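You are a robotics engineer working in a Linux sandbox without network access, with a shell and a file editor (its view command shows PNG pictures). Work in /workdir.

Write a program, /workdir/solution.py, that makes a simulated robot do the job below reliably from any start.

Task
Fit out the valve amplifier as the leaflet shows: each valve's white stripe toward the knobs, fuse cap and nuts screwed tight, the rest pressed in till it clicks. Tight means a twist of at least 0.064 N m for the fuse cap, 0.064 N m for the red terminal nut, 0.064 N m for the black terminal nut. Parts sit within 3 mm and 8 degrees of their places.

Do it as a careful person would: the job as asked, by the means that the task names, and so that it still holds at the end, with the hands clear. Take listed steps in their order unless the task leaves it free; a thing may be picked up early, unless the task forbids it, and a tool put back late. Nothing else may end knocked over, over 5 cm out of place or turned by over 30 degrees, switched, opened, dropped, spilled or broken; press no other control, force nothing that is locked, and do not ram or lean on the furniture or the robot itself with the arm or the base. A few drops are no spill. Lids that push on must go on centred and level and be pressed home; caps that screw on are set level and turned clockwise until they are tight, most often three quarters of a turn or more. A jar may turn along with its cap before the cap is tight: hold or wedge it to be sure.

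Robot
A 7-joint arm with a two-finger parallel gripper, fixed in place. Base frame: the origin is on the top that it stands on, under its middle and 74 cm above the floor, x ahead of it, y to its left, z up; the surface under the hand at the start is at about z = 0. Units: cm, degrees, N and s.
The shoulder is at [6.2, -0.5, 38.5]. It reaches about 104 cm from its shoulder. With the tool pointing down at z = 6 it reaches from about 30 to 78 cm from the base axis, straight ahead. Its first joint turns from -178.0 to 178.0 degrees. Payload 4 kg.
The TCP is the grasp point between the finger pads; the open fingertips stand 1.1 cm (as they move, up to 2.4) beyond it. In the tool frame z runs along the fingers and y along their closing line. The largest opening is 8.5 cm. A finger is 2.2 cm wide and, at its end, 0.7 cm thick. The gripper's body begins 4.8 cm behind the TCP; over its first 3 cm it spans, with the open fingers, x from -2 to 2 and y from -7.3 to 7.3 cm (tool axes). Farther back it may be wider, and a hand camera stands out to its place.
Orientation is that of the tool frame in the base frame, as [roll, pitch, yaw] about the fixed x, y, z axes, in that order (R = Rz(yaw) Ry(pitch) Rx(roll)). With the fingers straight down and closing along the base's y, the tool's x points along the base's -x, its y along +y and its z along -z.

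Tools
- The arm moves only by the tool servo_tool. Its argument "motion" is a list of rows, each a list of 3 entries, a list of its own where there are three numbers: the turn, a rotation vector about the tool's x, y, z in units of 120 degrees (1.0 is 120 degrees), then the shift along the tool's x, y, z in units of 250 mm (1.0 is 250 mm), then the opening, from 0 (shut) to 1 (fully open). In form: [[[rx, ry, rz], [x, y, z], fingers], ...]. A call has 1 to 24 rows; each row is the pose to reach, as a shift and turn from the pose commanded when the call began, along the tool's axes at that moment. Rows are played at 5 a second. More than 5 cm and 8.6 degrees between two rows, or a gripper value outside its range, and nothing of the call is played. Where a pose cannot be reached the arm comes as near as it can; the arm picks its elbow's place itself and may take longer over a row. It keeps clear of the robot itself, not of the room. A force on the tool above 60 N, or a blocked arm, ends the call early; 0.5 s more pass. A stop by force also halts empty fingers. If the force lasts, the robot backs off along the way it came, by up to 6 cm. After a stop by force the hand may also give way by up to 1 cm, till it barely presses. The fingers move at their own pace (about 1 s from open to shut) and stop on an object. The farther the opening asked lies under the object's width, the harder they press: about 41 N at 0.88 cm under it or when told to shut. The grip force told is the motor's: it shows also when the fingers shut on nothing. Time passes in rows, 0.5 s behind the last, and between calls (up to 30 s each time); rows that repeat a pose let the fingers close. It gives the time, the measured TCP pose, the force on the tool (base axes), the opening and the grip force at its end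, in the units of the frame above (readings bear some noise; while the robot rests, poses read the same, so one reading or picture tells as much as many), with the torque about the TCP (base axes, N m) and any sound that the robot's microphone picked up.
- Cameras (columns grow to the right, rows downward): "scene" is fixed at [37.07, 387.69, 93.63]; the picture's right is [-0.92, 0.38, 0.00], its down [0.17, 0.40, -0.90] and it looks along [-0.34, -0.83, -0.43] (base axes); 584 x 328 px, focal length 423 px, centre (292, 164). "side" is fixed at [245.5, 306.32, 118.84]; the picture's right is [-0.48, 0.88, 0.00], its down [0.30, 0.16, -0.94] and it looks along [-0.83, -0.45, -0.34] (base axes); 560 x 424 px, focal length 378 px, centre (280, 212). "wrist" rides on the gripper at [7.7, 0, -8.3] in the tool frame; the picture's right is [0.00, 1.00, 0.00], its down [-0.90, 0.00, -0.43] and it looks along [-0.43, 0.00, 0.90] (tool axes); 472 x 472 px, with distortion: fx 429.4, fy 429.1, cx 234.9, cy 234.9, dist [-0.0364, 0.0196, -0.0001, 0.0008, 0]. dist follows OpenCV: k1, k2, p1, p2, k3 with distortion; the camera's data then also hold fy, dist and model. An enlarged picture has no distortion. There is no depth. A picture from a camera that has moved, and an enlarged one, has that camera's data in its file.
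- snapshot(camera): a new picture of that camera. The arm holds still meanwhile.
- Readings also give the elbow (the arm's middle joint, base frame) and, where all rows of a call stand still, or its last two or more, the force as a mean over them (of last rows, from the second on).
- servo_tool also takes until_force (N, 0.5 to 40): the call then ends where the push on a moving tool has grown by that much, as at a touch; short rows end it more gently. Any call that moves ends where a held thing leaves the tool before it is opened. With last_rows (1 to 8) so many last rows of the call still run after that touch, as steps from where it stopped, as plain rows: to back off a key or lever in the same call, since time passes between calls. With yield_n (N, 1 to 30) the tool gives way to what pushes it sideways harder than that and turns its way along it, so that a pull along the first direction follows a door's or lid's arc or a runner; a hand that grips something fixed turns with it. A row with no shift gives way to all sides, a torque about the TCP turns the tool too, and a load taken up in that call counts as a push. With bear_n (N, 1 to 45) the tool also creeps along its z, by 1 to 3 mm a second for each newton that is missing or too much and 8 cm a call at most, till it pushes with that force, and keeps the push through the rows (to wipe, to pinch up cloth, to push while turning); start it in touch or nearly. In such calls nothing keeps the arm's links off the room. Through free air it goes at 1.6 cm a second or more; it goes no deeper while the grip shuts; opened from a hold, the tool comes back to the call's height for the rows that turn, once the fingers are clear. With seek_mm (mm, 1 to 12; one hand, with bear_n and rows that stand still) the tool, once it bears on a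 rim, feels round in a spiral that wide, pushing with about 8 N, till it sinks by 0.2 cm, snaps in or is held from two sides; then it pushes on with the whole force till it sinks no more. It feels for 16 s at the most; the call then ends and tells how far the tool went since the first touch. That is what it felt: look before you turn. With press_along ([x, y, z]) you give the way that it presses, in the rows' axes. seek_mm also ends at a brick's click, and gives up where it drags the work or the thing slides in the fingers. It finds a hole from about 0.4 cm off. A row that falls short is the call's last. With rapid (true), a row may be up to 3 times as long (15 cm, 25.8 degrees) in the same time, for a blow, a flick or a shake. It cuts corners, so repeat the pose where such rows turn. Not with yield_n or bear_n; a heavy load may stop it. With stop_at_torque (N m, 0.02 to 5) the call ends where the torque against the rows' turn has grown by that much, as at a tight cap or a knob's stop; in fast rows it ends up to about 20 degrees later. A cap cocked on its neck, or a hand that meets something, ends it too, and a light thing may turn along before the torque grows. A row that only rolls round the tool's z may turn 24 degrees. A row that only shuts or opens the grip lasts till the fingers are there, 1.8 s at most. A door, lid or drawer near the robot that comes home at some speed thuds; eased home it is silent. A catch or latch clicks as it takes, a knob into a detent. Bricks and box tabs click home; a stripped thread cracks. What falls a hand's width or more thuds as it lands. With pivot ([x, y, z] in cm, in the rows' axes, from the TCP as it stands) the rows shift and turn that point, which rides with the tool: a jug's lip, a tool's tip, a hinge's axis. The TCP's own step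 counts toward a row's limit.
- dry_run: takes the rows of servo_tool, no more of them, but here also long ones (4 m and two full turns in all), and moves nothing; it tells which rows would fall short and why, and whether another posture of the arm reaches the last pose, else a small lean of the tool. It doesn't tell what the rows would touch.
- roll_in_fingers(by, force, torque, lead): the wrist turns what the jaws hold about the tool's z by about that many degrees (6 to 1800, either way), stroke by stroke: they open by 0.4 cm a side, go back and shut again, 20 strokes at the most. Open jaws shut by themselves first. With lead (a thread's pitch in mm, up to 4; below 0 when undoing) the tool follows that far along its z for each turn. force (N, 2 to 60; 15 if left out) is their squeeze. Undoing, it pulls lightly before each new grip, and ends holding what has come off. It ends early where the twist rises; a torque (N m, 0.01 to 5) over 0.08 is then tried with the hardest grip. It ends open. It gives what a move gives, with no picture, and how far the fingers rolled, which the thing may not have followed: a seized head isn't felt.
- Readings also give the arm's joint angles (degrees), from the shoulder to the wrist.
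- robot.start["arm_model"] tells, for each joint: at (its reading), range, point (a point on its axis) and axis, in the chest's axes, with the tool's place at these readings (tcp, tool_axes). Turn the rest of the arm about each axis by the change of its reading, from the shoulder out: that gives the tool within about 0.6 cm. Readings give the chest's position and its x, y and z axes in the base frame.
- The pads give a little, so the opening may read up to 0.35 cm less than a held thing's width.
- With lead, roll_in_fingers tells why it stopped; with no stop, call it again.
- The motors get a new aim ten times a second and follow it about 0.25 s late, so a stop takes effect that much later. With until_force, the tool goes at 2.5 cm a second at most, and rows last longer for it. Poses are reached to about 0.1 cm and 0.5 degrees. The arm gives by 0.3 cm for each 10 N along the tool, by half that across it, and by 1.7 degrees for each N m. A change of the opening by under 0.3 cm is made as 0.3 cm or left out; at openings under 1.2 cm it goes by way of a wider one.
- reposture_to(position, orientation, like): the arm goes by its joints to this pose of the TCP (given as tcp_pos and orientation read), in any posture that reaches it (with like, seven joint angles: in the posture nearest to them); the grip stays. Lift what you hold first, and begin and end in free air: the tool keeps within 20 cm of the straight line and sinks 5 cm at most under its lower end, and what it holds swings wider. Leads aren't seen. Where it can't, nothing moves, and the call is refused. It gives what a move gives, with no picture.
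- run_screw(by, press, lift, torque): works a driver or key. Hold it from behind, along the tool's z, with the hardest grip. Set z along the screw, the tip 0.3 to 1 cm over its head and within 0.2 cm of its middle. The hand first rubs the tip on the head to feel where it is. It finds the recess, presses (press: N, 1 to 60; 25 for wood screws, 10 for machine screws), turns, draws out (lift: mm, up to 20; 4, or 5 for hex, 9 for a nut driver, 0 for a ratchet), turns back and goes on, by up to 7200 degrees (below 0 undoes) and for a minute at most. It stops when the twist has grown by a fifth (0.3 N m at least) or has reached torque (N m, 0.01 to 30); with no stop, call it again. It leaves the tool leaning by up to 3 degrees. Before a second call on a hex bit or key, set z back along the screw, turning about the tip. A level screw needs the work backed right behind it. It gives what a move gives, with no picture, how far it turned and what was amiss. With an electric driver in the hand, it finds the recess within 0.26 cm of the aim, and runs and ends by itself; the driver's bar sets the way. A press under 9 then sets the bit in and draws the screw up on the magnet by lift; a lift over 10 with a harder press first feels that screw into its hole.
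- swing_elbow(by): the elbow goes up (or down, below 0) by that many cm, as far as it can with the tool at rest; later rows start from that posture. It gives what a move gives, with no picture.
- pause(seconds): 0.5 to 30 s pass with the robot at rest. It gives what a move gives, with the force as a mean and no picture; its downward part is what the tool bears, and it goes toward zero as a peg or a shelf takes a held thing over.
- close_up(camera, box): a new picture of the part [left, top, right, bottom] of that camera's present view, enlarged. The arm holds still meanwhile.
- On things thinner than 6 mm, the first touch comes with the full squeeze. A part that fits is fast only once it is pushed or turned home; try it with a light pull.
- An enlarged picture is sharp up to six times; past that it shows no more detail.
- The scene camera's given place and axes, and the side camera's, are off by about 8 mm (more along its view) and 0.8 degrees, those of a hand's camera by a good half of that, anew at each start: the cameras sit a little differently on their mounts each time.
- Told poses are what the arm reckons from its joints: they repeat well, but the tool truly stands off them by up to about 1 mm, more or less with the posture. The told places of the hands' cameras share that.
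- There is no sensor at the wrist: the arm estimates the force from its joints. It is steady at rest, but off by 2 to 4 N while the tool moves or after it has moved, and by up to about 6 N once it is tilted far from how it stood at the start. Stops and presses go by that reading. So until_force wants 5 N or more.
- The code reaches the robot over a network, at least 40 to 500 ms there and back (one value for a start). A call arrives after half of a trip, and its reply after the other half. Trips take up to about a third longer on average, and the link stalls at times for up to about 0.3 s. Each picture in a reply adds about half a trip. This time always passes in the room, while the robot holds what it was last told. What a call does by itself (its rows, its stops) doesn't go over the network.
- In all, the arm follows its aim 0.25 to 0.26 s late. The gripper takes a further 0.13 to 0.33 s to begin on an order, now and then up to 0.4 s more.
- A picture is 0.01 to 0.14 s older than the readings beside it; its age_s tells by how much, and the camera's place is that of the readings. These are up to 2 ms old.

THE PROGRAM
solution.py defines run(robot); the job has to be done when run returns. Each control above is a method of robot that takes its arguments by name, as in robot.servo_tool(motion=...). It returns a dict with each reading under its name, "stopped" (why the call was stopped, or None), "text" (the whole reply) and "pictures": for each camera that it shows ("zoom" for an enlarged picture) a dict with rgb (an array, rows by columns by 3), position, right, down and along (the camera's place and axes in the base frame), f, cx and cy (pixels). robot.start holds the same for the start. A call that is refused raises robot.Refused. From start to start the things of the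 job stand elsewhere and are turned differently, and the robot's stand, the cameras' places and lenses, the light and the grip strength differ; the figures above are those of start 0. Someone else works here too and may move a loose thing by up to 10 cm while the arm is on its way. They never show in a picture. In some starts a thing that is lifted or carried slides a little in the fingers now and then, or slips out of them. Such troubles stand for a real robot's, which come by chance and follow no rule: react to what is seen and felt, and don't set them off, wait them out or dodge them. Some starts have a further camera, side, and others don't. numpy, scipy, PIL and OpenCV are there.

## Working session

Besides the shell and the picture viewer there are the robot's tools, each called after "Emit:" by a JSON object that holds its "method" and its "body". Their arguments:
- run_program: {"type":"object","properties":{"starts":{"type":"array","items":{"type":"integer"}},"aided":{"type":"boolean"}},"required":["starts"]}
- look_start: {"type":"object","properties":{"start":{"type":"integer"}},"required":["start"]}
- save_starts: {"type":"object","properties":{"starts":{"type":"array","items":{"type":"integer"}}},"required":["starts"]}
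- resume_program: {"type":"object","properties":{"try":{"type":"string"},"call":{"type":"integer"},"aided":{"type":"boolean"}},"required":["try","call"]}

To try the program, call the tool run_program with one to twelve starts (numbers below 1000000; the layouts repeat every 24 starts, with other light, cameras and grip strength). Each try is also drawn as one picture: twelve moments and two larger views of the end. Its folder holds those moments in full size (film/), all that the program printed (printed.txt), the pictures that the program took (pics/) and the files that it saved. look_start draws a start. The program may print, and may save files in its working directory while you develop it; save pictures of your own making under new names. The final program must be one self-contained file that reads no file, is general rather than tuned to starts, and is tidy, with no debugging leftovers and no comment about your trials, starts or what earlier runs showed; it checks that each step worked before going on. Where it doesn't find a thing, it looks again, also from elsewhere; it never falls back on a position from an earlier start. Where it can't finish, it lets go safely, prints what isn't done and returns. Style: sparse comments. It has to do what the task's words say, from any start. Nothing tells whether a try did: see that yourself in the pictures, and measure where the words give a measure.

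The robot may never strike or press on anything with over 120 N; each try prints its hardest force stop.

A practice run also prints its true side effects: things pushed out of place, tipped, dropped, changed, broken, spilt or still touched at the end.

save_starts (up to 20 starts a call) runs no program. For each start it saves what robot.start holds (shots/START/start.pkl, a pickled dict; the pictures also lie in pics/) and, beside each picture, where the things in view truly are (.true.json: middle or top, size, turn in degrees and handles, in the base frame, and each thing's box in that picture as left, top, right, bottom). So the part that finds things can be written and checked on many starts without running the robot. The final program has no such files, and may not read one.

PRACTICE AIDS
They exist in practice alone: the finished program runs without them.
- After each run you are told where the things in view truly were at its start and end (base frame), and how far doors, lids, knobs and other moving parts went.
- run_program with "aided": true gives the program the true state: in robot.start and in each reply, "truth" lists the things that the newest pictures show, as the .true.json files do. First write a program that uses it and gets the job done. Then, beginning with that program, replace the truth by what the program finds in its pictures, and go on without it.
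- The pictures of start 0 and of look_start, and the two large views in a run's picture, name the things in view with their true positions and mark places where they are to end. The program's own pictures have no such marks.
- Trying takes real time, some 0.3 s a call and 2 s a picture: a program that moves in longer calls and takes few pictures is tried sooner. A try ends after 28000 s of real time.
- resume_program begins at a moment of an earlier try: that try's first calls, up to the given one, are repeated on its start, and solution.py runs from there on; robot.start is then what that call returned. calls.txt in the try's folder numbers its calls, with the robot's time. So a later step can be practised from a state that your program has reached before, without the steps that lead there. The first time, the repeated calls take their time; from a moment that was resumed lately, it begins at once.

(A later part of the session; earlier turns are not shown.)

```bash
cd /workdir && ls -la . src dev && wc -l src/*.py
```

```text
.:
total 76
drwxr-xr-x  8 agent agent  4096 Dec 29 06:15 .
drwxr-xr-x 22 root  root   4096 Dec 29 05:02 ..
drwxr-xr-x  2 agent agent  4096 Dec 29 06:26 dev
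drwxr-xr-x  2 agent agent  4096 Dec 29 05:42 pics
drwxr-xr-x 47 agent agent  4096 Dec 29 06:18 runs
drwxr-xr-x 22 agent agent  4096 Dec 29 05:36 shots
-rw-r--r--  1 agent agent 35096 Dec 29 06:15 solution.py
drwxr-xr-x  2 agent agent  4096 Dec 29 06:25 src
drwxr-xr-x  3 agent agent  4096 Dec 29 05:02 start0

dev:
total 128
drwxr-xr-x 2 agent agent  4096 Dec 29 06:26 .
drwxr-xr-x 8 agent agent  4096 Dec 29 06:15 ..
-rw-r--r-- 1 agent agent  1108 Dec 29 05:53 ba.pkl
-rw-r--r-- 1 agent agent  1032 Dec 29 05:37 base0.py
-rwxr-xr-x 1 agent agent   348 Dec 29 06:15 build.sh
-rw-r--r-- 1 agent agent  4962 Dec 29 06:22 cal.pkl
-rw-r--r-- 1 agent agent  1217 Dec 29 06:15 collect.py
-rw-r--r-- 1 agent agent  3531 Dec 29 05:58 ex.py
-rw-r--r-- 1 agent agent  3074 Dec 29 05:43 kin0.py
-rw-r--r-- 1 agent agent  3715 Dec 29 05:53 meas.py
-rw-r--r-- 1 agent agent   592 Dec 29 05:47 mont.py
-rw-r--r-- 1 agent agent   982 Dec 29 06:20 off.py
-rw-r--r-- 1 agent agent  1615 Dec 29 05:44 ortho.py
-rw-r--r-- 1 agent agent  5178 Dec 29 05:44 survey0.py
-rw-r--r-- 1 agent agent  1351 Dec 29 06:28 tdet.py
-rw-r--r-- 1 agent agent 59442 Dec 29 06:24 truepose.pkl

src:
total 80
drwxr-xr-x 2 agent agent  4096 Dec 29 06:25 .
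drwxr-xr-x 8 agent agent  4096 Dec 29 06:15 ..
-rw-r--r-- 1 agent agent   477 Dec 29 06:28 00_head.py
-rw-r--r-- 1 agent agent  8504 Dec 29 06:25 10_geom.py
-rw-r--r-- 1 agent agent  2693 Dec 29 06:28 20_model.py
-rw-r--r-- 1 agent agent  6023 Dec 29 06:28 22_kinds.py
-rw-r--r-- 1 agent agent  8256 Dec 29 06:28 30_view.py
-rw-r--r-- 1 agent agent 11445 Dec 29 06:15 40_arm.py
-rw-r--r-- 1 agent agent  8244 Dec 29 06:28 50_world.py
-rw-r--r-- 1 agent agent  7250 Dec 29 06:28 60_find.py
   17 src/00_head.py
  213 src/10_geom.py
   57 src/20_model.py
  107 src/22_kinds.py
  168 src/30_view.py
  221 src/40_arm.py
  172 src/50_world.py
  141 src/60_find.py
 1096 total
```

```bash
cd /workdir && cat src/00_head.py src/10_geom.py src/20_model.py src/22_kinds.py
```

```text
"""Fits out the valve amplifier. Lengths are in cm, angles in degrees, poses are 4x4 matrices."""
from contextlib import suppress
from functools import cache, cached_property

import cv2
import numpy as np
from scipy.ndimage import distance_transform_edt, map_coordinates
from scipy.optimize import least_squares
from scipy.spatial.transform import Rotation

EX, EY, EZ = np.eye(3)


class Trouble(Exception):
    """A step went wrong; the caller looks again and retries."""


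# ---------------------------------------------------------------- geometry

def norm(v):
    return np.linalg.norm(v, axis=-1)


def unit(v):
    return v / np.maximum(norm(v), 1e-9)[..., None]


def wrap(a):
    return (a + 180) % 360 - 180


def heading(v):
    return np.degrees(np.arctan2(v[..., 1], v[..., 0]))


def angle(a, b):
    return np.degrees(np.arccos(np.clip((unit(a) * unit(b)).sum(-1), -1, 1)))


def rot(axis, deg):
    x, y, z = axis
    K = np.array([[0, -z, y], [z, 0, -x], [-y, x, 0]])
    t = np.radians(np.asarray(deg, float))[..., None, None]
    return np.eye(3) + np.sin(t) * K + (1 - np.cos(t)) * (K @ K)


def frame(p=(0, 0, 0), R=np.eye(3)):
    p = np.asarray(p, float)
    T = np.zeros(np.broadcast_shapes(p.shape[:-1], R.shape[:-2]) + (4, 4))
    T[..., :3, :3], T[..., :3, 3], T[..., 3, 3] = R, p, 1
    return T


def turn(axis, deg):
    return frame(R=rot(axis, deg))


def twist(x):
    return frame(x[:3], Rotation.from_rotvec(x[3:6], degrees=True).as_matrix())


def rotvec(R):
    return Rotation.from_matrix(R).as_rotvec(degrees=True)


inv = np.linalg.inv


def apply(T, P):
    P = np.asarray(P, float)
    if P.ndim == 1:
        return T[..., :3, :3] @ P + T[..., :3, 3]
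    return P @ np.swapaxes(T[..., :3, :3], -1, -2) + T[..., None, :3, 3]


def spaced(a, b, step):
    return np.linspace(a, b, int(np.ceil(np.linalg.norm(np.subtract(b, a)) / step)) + 1)


def lattice(xs, ys, z=0.):
    return np.stack(np.broadcast_arrays(*np.meshgrid(xs, ys), z), -1).astype(float)


def circle(r, z, n):
    t = np.arange(n) * 2 * np.pi / n
    return np.stack([r * np.cos(t), r * np.sin(t), np.full(n, float(z))], 1)


class Round:
    """A solid of revolution, as (z, r) from the bottom up; rims are the circles that show as edges."""

    def __init__(self, profile, colour=None, rims=None, at=(0, 0), sides=True):
        self.z, self.r = np.array(profile, float).T
        self.colour, self.at, self.sides = colour, np.array([*at, 0.]), sides
        self.rims = [profile[0], profile[-1]] if rims is None else rims
        self.centre = self.at + EZ * (self.z[0] + self.z[-1]) / 2
        self.size = np.hypot(self.r.max(), (self.z[-1] - self.z[0]) / 2)

    def distance(self, P):
        z = P[..., 2]
        a = np.hypot(P[..., 0] - self.at[0], P[..., 1] - self.at[1]) - np.interp(z, self.z, self.r)
        b = np.maximum(self.z[0] - z, z - self.z[-1])
        return np.minimum(np.maximum(a, b), 0) + np.hypot(np.maximum(a, 0), np.maximum(b, 0))

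    def skin(self, step):
        """Surface points with their normals and areas."""
        line = np.array([(self.z[0], 0), *zip(self.z, self.r), (self.z[-1], 0)])
        P, N, A = [], [], []
        for a, b in zip(line, line[1:]):
            cuts = spaced(a, b, step)
            dz, dr = unit(b - a)
            for z, r in (cuts[1:] + cuts[:-1]) / 2:
                n = max(3, int(2 * np.pi * r / step))
                P.append(circle(r, z, n))
                N.append(circle(dz, -dr, n))
                A.append(np.full(n, 2 * np.pi * r / n * norm(b - a) / (len(cuts) - 1)))
        return np.vstack(P) + self.at, np.vstack(N), np.hstack(A)

    def hull(self, step):
        z = np.union1d(spaced(self.z[0], self.z[-1], step), [self.z[self.r.argmax()]])
        return np.vstack([circle(r, h, max(6, int(2 * np.pi * r / step) // 4 * 4 + 4))
                          for h, r in zip(z, np.interp(z, self.z, self.r))]) + self.at

    def edges(self, eye, step):
        """Points and tangents of the rims and of the outline seen from eye."""
        P, D = [np.zeros((0, 3))], [np.zeros((0, 3))]
        for z, r in self.rims:
            ring = circle(r, z, max(8, int(2 * np.pi * r / step)))
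            P.append(ring)
            D.append(unit(np.cross(EZ, ring)))
        eye = eye - self.at
        for k in range(len(self.z) - 1 if self.sides else 0):
            dz, dr = self.z[k + 1] - self.z[k], self.r[k + 1] - self.r[k]
            c = (self.r[k] + dr / dz * (eye[2] - self.z[k])) / max(norm(eye[:2]), 1e-6)
            if abs(c) < 1 and dz > step:
                for side in (-1, 1):
                    out = rot(EZ, heading(eye) + side * np.degrees(np.arccos(c)))[:, 0]
                    cuts = spaced(out * self.r[k] + EZ * self.z[k], out * self.r[k + 1] + EZ * self.z[k + 1], step)
                    P.append((cuts[1:] + cuts[:-1]) / 2)
                    D.append(unit(np.diff(cuts, axis=0)))
        return np.vstack(P) + self.at, np.vstack(D)


class Block:
    """A box between two corners, in the frame T; its edges are rounded by bevel."""

    def __init__(self, low, high, colour=None, T=np.eye(4), bevel=0.):
        self.half = np.abs(np.subtract(high, low)) / 2
        self.T = T @ frame(np.add(low, high) / 2)
        self.colour, self.bevel = colour, bevel
        self.centre, self.size = self.T[:3, 3], norm(self.half)

    def distance(self, P):
        d = np.abs((P - self.centre) @ self.T[:3, :3]) - self.half + self.bevel
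        return np.minimum(d.max(-1), 0) + norm(np.maximum(d, 0)) - self.bevel

    def _grid(self, axes):
        return np.stack(np.meshgrid(*axes, indexing="ij"), -1).reshape(-1, 3)

    def skin(self, step):
        cuts = [spaced(-h, h, step) for h in self.half]
        P, N, A = [], [], []
        for k in range(3):
            for side in (-1, 1):
                face = self._grid([[side * self.half[k]] if j == k else (c[1:] + c[:-1]) / 2
                                   for j, c in enumerate(cuts)])
                P.append(face)
                N.append(np.tile(side * self.T[:3, k], (len(face), 1)))
                A.append(np.full(len(face), 4 * self.half.prod() / self.half[k] / len(face)))
        return apply(self.T, np.vstack(P)), np.vstack(N), np.hstack(A)

    def hull(self, step):
        P = self._grid([spaced(-h, h, step) for h in self.half])
        return apply(self.T, P[(np.abs(P) > self.half - 1e-6).any(1)])

    def hit(self, eye, rays):
        """How many times each ray's length it is from eye to the box."""
        eye, rays = apply(inv(self.T), eye), rays @ self.T[:3, :3] + 1e-9
        a, b = (-self.half - eye) / rays, (self.half - eye) / rays
        near, far = np.minimum(a, b).max(-1), np.maximum(a, b).min(-1)
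        return np.where((near < far) & (near > 0), near, np.inf)

    def edges(self, eye, step):
        eye = apply(inv(self.T), eye)
        core = self.half - self.bevel
        P, D = [], []
        for k, along in enumerate(np.eye(3)):
            for corner in self._grid([[0] if j == k else [-1, 1] for j in range(3)]):
                facing = ((eye - corner * self.half) * corner > 0).sum()
                out = unit(np.cross(along, eye - corner * core)) if facing == 1 else unit(corner)
                cuts = spaced(-core[k], core[k], step)
                mid = (cuts[1:] + cuts[:-1])[:, None] / 2
                P.append(corner * core + out * np.sign(out @ corner) * self.bevel + mid * along)
                D.append(np.tile(self.T[:3, k], (len(mid), 1)))
        return apply(self.T, np.vstack(P)), np.vstack(D)


class Body:
    """Solids that move as one."""

    def __init__(self, solids, pose=np.eye(4)):
        self.solids, self.pose = solids, pose
        self.centre = np.mean([s.centre for s in solids] or [EZ], 0)
        self.size = max([norm(s.centre - self.centre) + s.size for s in solids], default=0)

    def distance(self, P, reach=3.):
        """How far the points are from the body; anything beyond reach reads as reach."""
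        L = apply(inv(self.pose), P.reshape(-1, 3))
        d = np.full(len(L), reach)
        low, high = L.min(0), L.max(0)
        for s in self.solids:
            if norm(np.clip(s.centre, low, high) - s.centre) < s.size + reach:
                gap = L - s.centre
                near = np.nonzero(np.einsum("ij,ij->i", gap, gap) < (s.size + reach) ** 2)[0]
                d[near] = np.minimum(d[near], s.distance(L[near]))
        return d.reshape(P.shape[:-1])


def hidden(P, eye, bodies):
    """Which of the points are out of sight from eye."""
    way = np.r_[np.arange(.15, 2, .15), np.arange(2, norm(eye - P).max(), .5)]
    rays = P[:, None] + np.minimum(way, norm(eye - P)[:, None] - 2)[..., None] * unit(eye - P)[:, None]
    lost = np.zeros(len(P), bool)
    for body in bodies:
        if not lost.all():
            opaque = Body([s for s in body.solids if s.colour != "glass"], body.pose)
            lost[~lost] = opaque.distance(rays[~lost], .1).min(1) < -.035
    return lost


# ---------------------------------------------------------------- the hand, the amplifier and its parts

OPEN = 8.5


def tip(opening):
    """How far the fingertips stand beyond the TCP."""
    return np.sqrt(5.71 ** 2 - (opening / 2 - .49) ** 2) - 3.25


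def finger_solids(opening):
    end = tip(opening)
    return [Block((-x, side * opening / 2, end - far), (x, side * (opening / 2 + y), end - near))
            for x, y, near, far in ((1.1, .75, 0, 1.9), (1.1, 1.5, 1.9, 3.75), (2, 3.1, 3.75, 6)) for side in (-1, 1)]


WRIST = [Block((-2, -7, -10.5), (2, 7, -4.8)), Round([(-28, 4), (-7.8, 4)]),
         Block((-5.6, -2, -12.5), (-3, 2, -8.5)), Block((3.5, -1.3, -12), (9.7, 1.3, -7.8)),
         Block((3, -4.6, -16.5), (7.7, 4.6, -13.5))]


@cache
def hand_balls(opening):
    """Points on the hand, and the room that each of them needs."""
    fingers = finger_solids(opening)
    shells = [(s.hull(.6), .12) for s in fingers[:4]] + [(s.hull(1.1), .3) for s in fingers[4:]]
    shells += [(s.hull(2), .7) for s in WRIST]
    P = np.vstack([p for p, _ in shells])
    outside = Body(fingers + WRIST).distance(P) > -.1
    return P[outside], np.hstack([np.full(len(p), r) for p, r in shells])[outside]


STAND = Body([Block((-9, -13, 7), (12, 22, 10)), Round([(0, 10.3), (7, 10.3)]), Round([(10, 5), (44, 5.5)], at=(6, 0)),
              Round([(10, 4.5), (12, 4.5), (12.1, 3), (110, 3)], at=(-6, 17.5))])

# The amplifier's frame has x to the right and y toward the back; the knobs are at -y.
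DECK, FRONT = 5.6, -6.8
SOCKETS = [(6.6 * k, -.4) for k in range(-2, 3)]
RINGS, CORES = [(-4, 6.2), (4, 6.2)], [(-12.5, 6.2), (12.5, 6.2)]
HOLES = np.array([(x + side * dx, y + dy, 7) for x, y in SOCKETS for side in (-1, 1)
                  for dx, dy in ((.557, .586), (.595, -.572))])


def post(x, *steps):
    return [Round([(DECK, r), (z, r)], at=(x, FRONT), rims=[(z, r)]) for z, r in steps]


CHASSIS = [Block((-17, -10, 0), (17, 10, DECK), bevel=.1),
           *[Block((x - 2.45, y - 2.65, 5), (x + 2.45, y + 2.65, 10.6), bevel=.15) for x, y in CORES],
           *[Round([(DECK, 1.75), (7, 1.75)], at=at) for at in SOCKETS],
           *[Round([(DECK, 2.15), (6.9, 2.15)], at=at, rims=[(DECK, 2.15), (6.9, 2.15), (6.9, 1.8)]) for at in RINGS],
           *post(-14, (7.1, .85), (7.8, .6)), *post(-9.2, (5.9, .9), (6.7, .5)),
           *post(-3.3, (6.95, .3)), *post(3, (6.95, .3)),
           *post(9, (6.1, .875), (7.2, .275)), *post(13.8, (6.1, .875), (7.2, .275))]
HOLDER = [Block((-9.3, -6.1, 0), (9.3, 6.1, 1.6), "plank")]
SLOPE = frame((0, -9.65, .2), rot(EX, 54))
LEAFLET = [Block((-21, 0, -.2), (21, 32.5, 0), T=SLOPE), Block((-21, 0, -14), (21, 32.5, -.2), T=SLOPE)]
# Brightness, red over green and green over blue, as logarithms beside the bench's wood: means and spreads.
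SHADES = {"red": [(-.7, .76, -.22), (.35, .17, .08)], "blue": [(-.35, -.56, -.79), (.35, .13, .13)],
          "green": [(0, -.88, .24), (.35, .2, .15)], "brown": [(-.65, .14, -.26), (.25, .09, .055)],
          "grey": [(-.35, -.2, -.34), (.12, .045, .05)], "black": [(-.78, -.18, -.3), (.17, .05, .06)],
          "silver": [(.3, -.19, -.31), (.33, .045, .055)], "glass": [(-.12, -.17, -.27), (.25, .045, .06)],
          "plank": [(0, .075, .06), (.15, .025, .035)], "wood": [(-.1, .01, .01), (.4, .04, .045)]}
COLOURS = list(SHADES)


class Skin:
    """The painted outside of some solids, as points. Shiny sides mirror the bench."""

    def __init__(self, solids, step, shiny=False):
        patches = [(*s.skin(step), s.colour) for s in solids if s.colour]
        P, N, A = (np.concatenate([patch[k] for patch in patches]) for k in range(3))
        paint = np.hstack([[COLOURS.index(patch[3])] * len(patch[0]) for patch in patches])
        bare = Body(solids).distance(P + .005 * N) > 0
        self.points, self.normals, self.paint, self.shiny = P[bare], N[bare], paint[bare], shiny
        self.area, self.middle = A[bare].sum(), P.mean(0)
        self.weights = A[bare] * np.where(self.paint == COLOURS.index("glass"), .4, 1)


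class Kind:
    """A sort of part. Its frame has z up its axis from the bottom; a valve's stripe is at -y.

    holds are the heights on the axis to grip it at, the best first; home is the height of its bottom when it is
    fitted, and entry the height at which it can first touch its seat.
    """

    def __init__(self, name, solids, holds, home, entry, thread=False, keyed=False, shiny=False):
        self.name, self.solids, self.holds, self.home, self.entry = name, solids, holds, home, entry
        self.thread, self.keyed, self.round = thread, keyed, isinstance(solids[0], Round)
        self.hull = np.vstack([s.hull(.8) for s in solids])
        self.height, self.radius = self.hull[:, 2].max(), norm(self.hull[:, :2]).max()
        self.colours = sorted({s.colour for s in solids} - {None})
        self.skin = Skin(solids, np.clip(self.radius / 2.5, .2, .9), shiny)
        self.lean = 0.
        if self.round:
            # Lying down, it rests on the stretch of its outline that spans its middle.
            side = np.array([(z, r) for s in solids for z, r in zip(s.z, s.r)])
            leans = np.arange(-10, 11.)
            sag = np.outer(np.sin(np.radians(leans)), .45 * self.height - side[:, 0]) + side[:, 1]
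            self.lean = leans[(sag.max(1) + 1e-4 * np.abs(leans)).argmin()]

    def rest(self, tilt):
        """Its pose on a level top: upright (0), lying with its top toward x (90) or upside down (180)."""
        T = turn(EY, tilt - self.lean * (tilt == 90)) @ frame(-self.solids[0].centre)
        return frame(-EZ * apply(T, self.hull)[:, 2].min()) @ T

    def width(self, height):
        return 2 * max(np.interp(height, s.z, s.r, 0, 0) for s in self.solids)


def valve(name, colour, base, glass):
    solids = [Round([(1.2, base), (3.6, base)], colour), Round(glass, "glass", rims=[]),
              Round([(0, .95), (1.2, .95)], rims=[], sides=False)]
    return Kind(name, solids, [(glass[1][0] + glass[2][0]) / 2, 2.4], 5.95, 7, keyed=True)


def knob(name, r, disc, top):
    return Kind(name, [Round([(0, r), (top - .13, r)], "brown"), Round([(1.6, disc), (top, disc)], "silver", [(top, disc)])],
                [1], 5.9, 6.95)


def domed(name, colour, r, rim, top, home, entry, thread=True):
    solids = [Round([(0, r), (rim, r), (top, .4 * r)], colour, [(0, r), (rim, r)])]
    return Kind(name, solids, [rim * .6], home, entry, thread)


COVER = Kind("transformer cover", [Block((-2.8, -3, 0), (2.8, 3, 5.8), "brown", bevel=.2)], [3.8, 4.6], DECK, 10.6,
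             shiny=True)
CAPACITOR = Kind("capacitor", [Round([(0, 1.75), (6.2, 1.75)], "blue"), Round([(4.7, 1.76), (5.1, 1.76)], "silver"),
                               Round([(6.1, 1.55), (6.21, 1.55)], "silver", rims=[])], [4, 3, 5], DECK, 6.9)
FUSE = Kind("fuse", [Round([(0, .3), (3.2, .3)], "silver")], [2.75, 1.6], 5.8, 7.8)
CAP = domed("fuse cap", "grey", 1.1, 2.165, 2.3, 7.15, 7.8)
RED = domed("red terminal nut", "red", .945, 1.55, 1.7, 6.1, 7.2)
BLACK = domed("black terminal nut", "black", .945, 1.55, 1.7, 6.1, 7.2)
LENS = domed("lamp lens", "green", .9, 1.07, 1.5, 6.05, 6.7, False)
VOLUME, TONE = knob("large knob", 1.69, 1.106, 1.83), knob("small knob", 1.19, .786, 1.79)
SMALL = valve("small valve", "red", 1.45, [(3.6, 1.35), (5.4, 1.42), (6.2, 1.42), (7.7, 1.2), (8.3, .6), (8.4, .2)])
MEDIUM = valve("medium valve", "blue", 1.55, [(3.6, 1.45), (5.9, 1.87), (7, 1.87), (9.1, 1.57), (9.8, .9), (10, .3)])
LARGE = valve("large valve", "brown", 1.65, [(3.6, 1.55), (6.9, 2.22), (8.2, 2.22), (10.7, 1.85), (11.5, 1.05), (11.7, .3)])
SHIELD = Kind("valve shield", [Round([(0, 2.05), (9.8, 2.05)], "silver")], [7.2, 5, 8.5, 2.6], DECK, 14.4, shiny=True)

# The leaflet's order.
STEPS = [(COVER, CORES[0]), (COVER, CORES[1]), (CAPACITOR, RINGS[0]), (CAPACITOR, RINGS[1]),
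         (FUSE, (-14, FRONT)), (CAP, (-14, FRONT)), (RED, (9, FRONT)), (BLACK, (13.8, FRONT)),
         (LENS, (-9.2, FRONT)), (VOLUME, (-3.3, FRONT)), (TONE, (3, FRONT)),
         (SMALL, SOCKETS[0]), (SMALL, SOCKETS[4]), (SHIELD, SOCKETS[0]), (SHIELD, SOCKETS[4]),
         (MEDIUM, SOCKETS[2]), (LARGE, SOCKETS[1]), (LARGE, SOCKETS[3])]
KINDS = list(dict.fromkeys(kind for kind, _ in STEPS))


class Part(Body):
    """A part where it was last seen. keyed tells that a valve's turn about its axis is known."""

    def __init__(self, kind, pose, score=0.):
        super().__init__(kind.solids, pose)
        self.kind, self.score, self.seat, self.grasp, self.keyed = kind, score, None, None, False

    @property
    def middle(self):
        return apply(self.pose, EZ * self.kind.height / 2)

    @property
    def tilt(self):
        return angle(self.pose[:3, 2], EZ)
```

```bash
cd /workdir && cat src/30_view.py src/40_arm.py
```

```text
# ---------------------------------------------------------------- pictures

class View:
    """One undistorted picture of the wrist camera, with the tool's pose and opening at that moment."""

    def __init__(self, picture, tool, opening, mount):
        self.rgb = picture["rgb"].astype(np.float32)
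        axes = np.array([picture["right"], picture["down"], picture["along"]]).T
        self.told = frame(picture["position"], Rotation.from_matrix(axes).as_matrix())
        self.f, self.middle = picture["f"], np.array([picture["cx"], picture["cy"]])
        self.tool, self.opening, self.mount = tool, opening, mount
        self.soft = np.sqrt(cv2.GaussianBlur(self.rgb, (0, 0), .7) + 8)

    @property
    def pose(self):
        return self.told @ twist(self.mount)

    @property
    def eye(self):
        return self.pose[:3, 3]

    def project(self, P, pose=None):
        L = apply(inv(self.pose if pose is None else pose), P)
        return L[..., :2] / np.maximum(L[..., 2:], .1) * self.f + self.middle

    def rays(self, uv):
        flat = (uv - self.middle) / self.f
        return np.concatenate([flat, np.ones_like(flat[..., :1])], -1) @ self.pose[:3, :3].T

    def onto(self, uv, z):
        d = self.rays(uv)
        return self.eye + d * ((z - self.eye[2]) / np.minimum(d[..., 2], -1e-3))[..., None]

    def holds(self, uv, margin=3):
        return ((uv > margin) & (uv < np.array(self.rgb.shape[1::-1]) - 1 - margin)).all(-1)

    def scale(self, P):
        return self.f / norm(P - self.eye)

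    def sample(self, image, uv):
        flat = uv.reshape(-1, 2).astype(np.float32)
        rows = np.resize(flat, (len(flat) // 512 + 1, 512, 2))
        got = cv2.remap(image, rows, None, cv2.INTER_LINEAR, borderMode=cv2.BORDER_REPLICATE)
        return got.reshape(-1, *image.shape[2:])[:len(flat)].reshape(uv.shape[:-1] + image.shape[2:])

    def hand(self):
        return Body(finger_solids(self.opening), self.tool)

    @cached_property
    def shades(self):
        r, g, b = np.moveaxis(np.log(cv2.GaussianBlur(self.rgb, (0, 0), .8) + 6), -1, 0)
        return np.stack([g, r - g, g - b], -1)

    def weigh(self, wood):
        """Rates each pixel from -1 to 1 for each of the colours."""
        shades = self.shades - wood
        plain = np.float32(norm(shades[..., 1:] / [.07, .1]) < 1) + np.float32(1e-4)
        small = cv2.resize(np.dstack([plain * shades[..., 0] * (plain > .5), plain]), None, fx=.125, fy=.125,
                           interpolation=cv2.INTER_AREA)
        small = cv2.GaussianBlur(small, (0, 0), 3 * self.f / self.eye[2] / 8)
        shades[..., 0] -= cv2.resize(small[..., 0] / small[..., 1], self.rgb.shape[1::-1])
        far = np.stack([(((shades - mean) / spread) ** 2).sum(-1) for mean, spread in SHADES.values()], -1)
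        rival = np.minimum(far[..., -1:], 12)
        self.evidence = np.clip(np.dstack([rival - far[..., :-1], 12 - far[..., -1]]) / 8, -1, 1).astype(np.float32)
        # Before a wall, the leaflet or the robot, a colourless pixel proves nothing.
        before = (self.depth < 999)[..., None] & np.isin(COLOURS, ("grey", "black", "silver", "glass"))
        self.evidence[before] = np.minimum(self.evidence[before], 0)

    def silhouette(self, P, grow=0):
        mask = np.zeros(self.rgb.shape[:2], np.uint8)
        P = P[apply(inv(self.pose), P)[:, 2] > 1]
        if len(P) > 2:
            corners = cv2.convexHull(np.int32(self.project(P).round()))
            cv2.fillConvexPoly(mask, corners, 1)
            if grow:
                cv2.polylines(mask, [corners], True, 1, 2 * int(grow) + 1)
        return mask > 0

    def shut_out(self, bodies):
        """Notes how far the hand and the bodies are behind each pixel."""
        h, w = self.rgb.shape[:2]
        rays = unit(self.rays(lattice(np.arange(1.5, w, 4), np.arange(1.5, h, 4))[..., :2]))
        coarse = np.full(rays.shape[:2], 999.)
        for body in bodies:
            back = inv(body.pose)
            for s in body.solids:
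                if isinstance(s, Block):
                    coarse = np.minimum(coarse, s.hit(apply(back, self.eye), rays @ back[:3, :3].T))
        self.depth = cv2.resize(coarse, (w, h), interpolation=cv2.INTER_NEAREST)
        for body in bodies:
            for s in body.solids:
                if isinstance(s, Round):
                    mask = self.silhouette(apply(body.pose, s.hull(1.5)), 1)
                    self.depth[mask] = np.minimum(self.depth[mask], norm(apply(body.pose, s.centre) - self.eye) - 1)
        for s in finger_solids(self.opening) + WRIST[:1]:
            self.depth[self.silhouette(apply(self.tool, s.hull(2)), self.f / 60)] = 0

    def read(self, P):
        """The row and column of each point, and whether it shows there."""
        uv = self.project(P)
        inside = self.holds(uv, 1)
        column, row = np.moveaxis(np.int32(uv * inside[..., None] + .5), -1, 0)
        return row, column, inside & (self.depth[row, column] > norm(P - self.eye) - .4)

    def steps_across(self, uv, normal, reach):
        """Offsets and heights of the three sharpest colour steps along each normal."""
        t = np.arange(-np.ceil(reach) - 2, np.ceil(reach) + 2.1, .5)
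        aside = normal[:, ::-1] * [-1, 1]
        line = uv[:, None] + t[:, None] * normal[:, None]
        colour = sum(self.sample(self.soft, line + k * aside[:, None]) for k in (-2, -1, 0, 1, 2)) / 5
        change = colour[:, 4:] - colour[:, :-4]
        g = norm(2 * change - change.mean(-1, keepdims=True))
        a, b, c = g[:, :-2], g[:, 1:-1], g[:, 2:]
        height = np.where((b > a) & (b >= c) & (b > .25), b, 0)
        place = t[3:-3] + .25 * (a - c) / np.minimum(a - 2 * b + c, -1e-6)
        best = np.argsort(-height, axis=1)[:, :3]
        return np.take_along_axis(place, best, 1), np.take_along_axis(height, best, 1)


def outline(view, solids, pose, others, step):
    """The visible edge points of the solids, in their own frame, with their places and normals in the picture."""
    eye = apply(inv(pose), view.eye)
    P, D = map(np.vstack, zip(*[s.edges(eye, step) for s in solids]))
    W = apply(pose, P)
    uv = view.project(W)
    seen = view.holds(uv)
    if seen.any():
        seen[seen] = ~hidden(W[seen], view.eye, [Body(solids, pose), view.hand(), *others])
    along = unit(view.project(apply(pose, P + .01 * D)) - uv)
    return P[seen], uv[seen], along[seen, ::-1] * [1, -1]


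def fit_edges(solids, pose, views, pivot, loose, reach, others=(), step=.2):
    """Moves pose till the solids' edges lie on edges in the views.

    loose tells how far it may shift along and turn about the axes of the frame pivot.
    Gives the pose and the share of the visible edge that was met.
    """
    x, loose = np.zeros(6), np.asarray(loose, float)
    own = inv(pivot) @ pose
    share = 0.
    for width in np.geomspace(reach, .06, 4):
        now, found = pivot @ twist(x) @ own, []
        for view in views:
            P, uv, normal = outline(view, solids, now, others, step)
            if len(P):
                px = view.scale(now[:3, 3])
                found.append((view, P, uv, normal, px, *view.steps_across(uv, normal, max(2, 1.5 * width * px))))
        if sum(len(f[1]) for f in found) < 8:
            return pose, 0.
        for tight in (1, .8, .65, .5):
            poses = pivot @ np.array([twist(x + d) for d in np.vstack([np.zeros(6), np.eye(6) * 1e-3])]) @ own
            H, g, met = np.diag(1 / loose ** 2), -x / loose ** 2, []
            for view, P, uv, normal, px, place, height in found:
                moved = ((view.project(apply(poses, P)) - uv) * normal).sum(-1) / px
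                miss = place / px - moved[0][:, None]
                sigma = max(width * tight, .6 / px)
                w = np.minimum(height, 2.5) * np.exp(-.5 * (miss / sigma) ** 2)
                w /= w.sum(1, keepdims=True) + .3
                J = (moved[1:] - moved[0]) * 1e3
                H += (J * w.sum(1)) @ J.T / (4 * sigma ** 2)
                g += J @ (w * miss).sum(1) / (4 * sigma ** 2)
                met.append(((np.abs(miss) < max(.05, 1 / px)) & (height > .4)).any(1))
            x = x + np.linalg.solve(H, g)
            share = np.hstack(met).mean()
    return pivot @ twist(x) @ own, share


# ---------------------------------------------------------------- the arm

def raised(T, height):
    return frame(np.multiply.outer(height, EZ)) @ T


def between(A, B, steps):
    """Poses in even steps from A (left out) to B, along a straight line."""
    D = inv(A) @ B
    way = np.r_[D[:3, 3], rotvec(D[:3, :3])]
    return [A @ twist(way * k / steps) for k in range(1, steps + 1)]


class Arm:
    def __init__(self, start):
        model = start["arm_model"]
        chest = frame(start["chest position"], np.array(start["chest axes"]).T)
        self.zero, (self.low, self.high) = np.array(model["at"]), np.array(model["range"]).T
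        self.points, self.axes = apply(chest, model["point"]), unit(model["axis"] @ chest[:3, :3].T)
        self.tool = chest @ frame(model["tcp"], Rotation.from_matrix(np.array(model["tool_axes"]).T).as_matrix())
        self.shoulder = np.array([*self.points[0, :2], self.points[1, 2]])
        self.lengths = norm(np.diff([*self.points[1::2], self.tool[:3, 3]], axis=0))

    def forward(self, q):
        """The tool's pose, and a point and the direction of each joint's axis."""
        R, t, points, axes = np.tile(np.eye(3), (len(q), 1, 1)), 0, [], []
        for point, axis, change in zip(self.points, self.axes, (q - self.zero).T):
            points.append(R @ point + t)
            axes.append(R @ axis)
            R = R @ rot(axis, change)
            t = points[-1] - R @ point
        return frame(t, R) @ self.tool, np.stack(points, 1), np.stack(axes, 1)

    def follow(self, q, T):
        """The postures that reach T from q with the least change, and whether they are within the limits."""
        for last in (False, False, False, True):
            now, points, axes = self.forward(q)
            D = T[..., :3, :3] @ np.swapaxes(now[:, :3, :3], 1, 2)
            miss = np.hstack([(T[..., :3, 3] - now[:, :3, 3]) / 30, (D - np.swapaxes(D, 1, 2))[:, [2, 0, 1], [1, 2, 0]] / 2])
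            if last:
                return q, (norm(miss) < .005) & (self.slack(q) > 0)
            J = np.concatenate([np.cross(axes, now[:, None, :3, 3] - points) / 30, axes], 2)
            q = q + np.degrees(J @ np.linalg.solve(np.swapaxes(J, 1, 2) @ J + 5e-4 * np.eye(6), miss[..., None]))[..., 0]

    def slack(self, q):
        return (np.minimum(q - self.low, self.high - q) - [8, 4, 8, 2, 8, 4, 8]).min(-1)

    def postures(self, T):
        """Postures for the tool poses T, with the index of the pose that each one reaches."""
        upper, fore, hand = self.lengths
        k, swivel = (a.ravel() for a in np.meshgrid(np.arange(len(T)), np.radians(np.arange(-60, 61, 15))))
        wrist = T[k, :3, 3] - hand * T[k, :3, 2] - self.shoulder
        c = np.clip((upper ** 2 + norm(wrist) ** 2 - fore ** 2) / (2 * upper * norm(wrist)), -1, 1)[:, None]
        out = unit(wrist)
        up = unit(EZ - out * out[:, 2:])
        a = c * out + np.sqrt(1 - c * c) * (np.cos(swivel)[:, None] * up + np.sin(swivel)[:, None] * np.cross(up, out))
        q1, q2 = heading(a), angle(a, EZ)
        M = rot(EZ, q1) @ rot(EY, q2)
        b = np.einsum("nji,nj->ni", M, wrist - upper * a)
        q3, q4 = -heading(b), angle(b, EZ)
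        N = np.swapaxes(M @ rot(EZ, -q3) @ rot(EY, q4), 1, 2) @ T[k, :3, :3] @ np.diag([-1, -1, 1])
        q = np.stack([q1, q2, q3, q4, -heading(N[:, :, 2]), angle(N[:, :, 2], EZ), -heading(N[:, 2] * [-1, 1, 1])], 1)
        q = np.vstack([q, q * [1, -1, 1, 1, 1, 1, 1] + [180, 0, 180, 0, 0, 0, 0]])
        q = wrap(np.vstack([q, q * [1, 1, 1, 1, 1, -1, 1] + [0, 0, 0, 0, 180, 0, 180]]))
        keep = (self.slack(q) > -2) & np.tile(np.abs(c[:, 0]) < 1, 4)
        k = np.tile(k, 4)[keep]
        q, good = self.follow(q[keep], T[k])
        return k[good], q[good]

    def strain(self, q):
        """Grows with a low elbow and with joints near their limits."""
        _, points, _ = self.forward(q)
        out = unit(points[:, 5] - self.shoulder)
        elbow = points[:, 3] - self.shoulder
        swivel = angle(elbow - out * (elbow * out).sum(1)[:, None], EZ - out * out[:, 2:])
        return (swivel / 45) ** 2 + np.maximum(0, 1 - self.slack(q) / 12) ** 2

    def balls(self, q):
        """The tool's pose, and balls that hold the links."""
        T, points, axes = self.forward(q)
        elbow, wrist = points[:, 3], points[:, 5]
        middles = [elbow + t * (wrist - elbow) for t in (.2, .4, .6, .8)]
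        middles += [points[:, j] + side * 3.2 * axes[:, j] for j in (3, 5) for side in (-1, 1)]
        return T, np.stack(middles, 1), np.array([6.] * 4 + [7.] * 2 + [6.] * 2)


class Driver:
    """Moves the robot about the world without touching it."""

    def __init__(self, robot, world):
        self.robot, self.world, self.arm = robot, world, Arm(robot.start)
        self.note(robot.start)
        self.asked, self.held, self.heard = self.opening, None, ""
        self.mount = np.zeros(6)
        self.first = View(robot.start["pictures"]["wrist"], self.tool, self.opening, self.mount)
        self.camera = inv(self.tool) @ self.first.told

    def note(self, reply):
        self.tool = frame(reply["tcp_pos"], Rotation.from_euler("xyz", reply["orientation"], degrees=True).as_matrix())
        self.q, self.opening = np.array(reply["joint angles"], float), reply["opening"]
        self.force, self.torque = np.array(reply["contact_force"]), np.array(reply["ft_torque"])
        return reply

    def rows(self, poses, openings=None, **options):
        """Plays poses as steps from the measured pose. Tells whether a stop that was asked for ended the call."""
        openings = [self.asked] * len(poses) if openings is None else openings
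        steps = inv(self.tool) @ np.array(poses)
        motion = [[(rotvec(D[:3, :3]) / 120).tolist(), (D[:3, 3] / 25).tolist(), float(np.clip(w / OPEN, 0, 1))]
                  for D, w in zip(steps, openings)]
        reply = self.note(self.robot.servo_tool(motion=motion, **options))
        self.asked = openings[-1]
        self.heard += str(reply.get("heard") or "")
        if reply["stopped"] and "was asked" not in reply["stopped"]:
            raise Trouble(reply["stopped"])
        return bool(reply["stopped"])

    def line(self, T, step=3.5, **options):
        D = inv(self.tool) @ T
        count = int(max(norm(D[:3, 3]) / step, norm(rotvec(D[:3, :3])) / 7)) + 1
        return self.rows(between(self.tool, T, min(count, 23)) + [T], **options)

    def settle(self, T):
        for _ in range(3):
            self.line(T)
            D = inv(self.tool) @ T
            if norm(D[:3, 3]) < .05 and norm(rotvec(D[:3, :3])) < .3:
                return

    def grip(self, opening):
        self.rows([self.tool] * 2, [opening] * 2)

    def room(self, q):
        """The spare room round the arm, the hand and what it holds, in each of the postures."""
        T, middles, radii = self.arm.balls(q)
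        P, margins = hand_balls(round(self.opening, 1))
        if self.held:
            load = apply(self.held.grasp, self.held.kind.hull)
            P, margins = np.vstack([P, load]), np.r_[margins, np.full(len(load), .3)]
        return np.minimum(self.world.room(middles, radii), self.world.room(apply(T, P), margins))

    def routes(self, goal):
        yield [goal]
        ends = np.array([self.q, goal])
        for height in (5, 10, 18, 28):
            high, good = self.arm.follow(ends, raised(self.arm.forward(ends)[0], height / 2))
            high, good = self.arm.follow(high, raised(self.arm.forward(ends)[0], height))
            high = np.where(good[:, None], high, ends)
            yield [high[0], goal]
            yield [high[1], goal]
            yield [*high, goal]
        rng = np.random.default_rng(0)
        for spread in np.linspace(10, 50, 60):
            via = high[0] + rng.uniform(.2, .8, 7) * (high[1] - high[0]) + rng.normal(0, spread, 7)
            if self.arm.slack(via) > 0:
                yield [high[0], via, high[1], goal]

    def route(self, goal):
        ends = np.array([self.q, goal])
        need = min(1.5, self.room(ends).min() - .2)
        floor = min(20, self.arm.forward(ends)[0][:, 2, 3].min()) - 1.5
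        for stops in self.routes(goal):
            q = np.vstack([spaced(a, b, 2.) for a, b in zip([self.q, *stops], stops)])
            if self.arm.forward(q)[0][:, 2, 3].min() > floor and all(
                    self.room(q[k::4]).min() > need for k in range(min(4, len(q)))):
                return stops

    def swing(self, goal):
        """Goes straight in joint space, in pieces that bend little."""
        T = self.arm.forward(np.linspace(self.q, goal, 15))[0]
        P = T[:, :3, 3]
        if norm(P - np.linspace(P[0], P[-1], 15)).max() > 12 or P[:, 2].min() < min(P[0, 2], P[-1, 2]) - 3:
            self.swing((self.q + goal) / 2)
            return self.swing(goal)
        if np.abs(goal - self.q).max() > .5:
            turns = Rotation.from_matrix(T[-1, :3, :3]).as_euler("xyz", degrees=True)
            reply = self.note(self.robot.reposture_to(position=P[-1].tolist(), orientation=turns.tolist(), like=goal.tolist()))
            if reply["stopped"]:
                raise Trouble(reply["stopped"])

    def travel(self, goals):
        """Goes to the first of the postures that can be reached and gives its index."""
        for k, goal in enumerate(goals[:8]):
            try:
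                for stop in (stops := self.route(goal)) or ():
                    self.swing(stop)
                if stops:
                    return k
            except self.robot.Refused:
                pass
        raise Trouble("no free way there")

    def effort(self, q):
        return self.arm.strain(q) + np.abs(q - self.q) @ [1, 1, 1, 1, .5, .7, .4] / 150

    def picture(self, point=None, span=None):
        """A picture of the whole view, or enlarged to span cm round point."""
        size = np.array(self.first.rgb.shape[1::-1])
        half, middle = size / 2, size / 2
        if point is not None:
            pose = self.tool @ self.camera
            half = np.clip(span / 2 * self.first.f / norm(point - pose[:3, 3]), size / 10, half)
            middle = np.clip(self.first.project(point, pose), half, size - half)
        reply = self.robot.close_up(camera="wrist", box=[*(middle - half).tolist(), *(middle + half).tolist()])
        return View(reply["pictures"]["zoom"], self.tool, self.opening, self.mount)

    def aim(self, point, distance, ways, costs=0., rolled=False):
        """Puts the camera at that distance from point, in one of the ways (unit vectors), and gives the way taken."""
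        right = unit(np.cross(ways, [1, .01, .01]))
        axes = np.stack([right, np.cross(right, ways), -ways], -1)
        eyes = frame(point + distance * ways, axes)[:, None] @ turn(EZ, np.arange(0, 360, 30))
        tools = eyes.reshape(-1, 4, 4) @ inv(self.camera)
        k, q = self.arm.postures(tools)
        cost = self.effort(q) + 3 * rolled * (angle(tools[k, :3, 1], self.tool[:3, 1]) < 70)
        k //= 12
        blind = np.array([hidden(point[None], point + distance * w, self.world.bodies(loose=False))[0] for w in ways])
        order = np.argsort(cost + (costs + 20 * blind)[k])
        for batch in np.array_split(order, len(order) // 24 + 1)[:12]:
            free = batch[self.room(q[batch]) > 1] if len(batch) else batch
            if len(free):
                return ways[k[free[self.travel(q[free])]]]
        raise Trouble("no place to look from")
```

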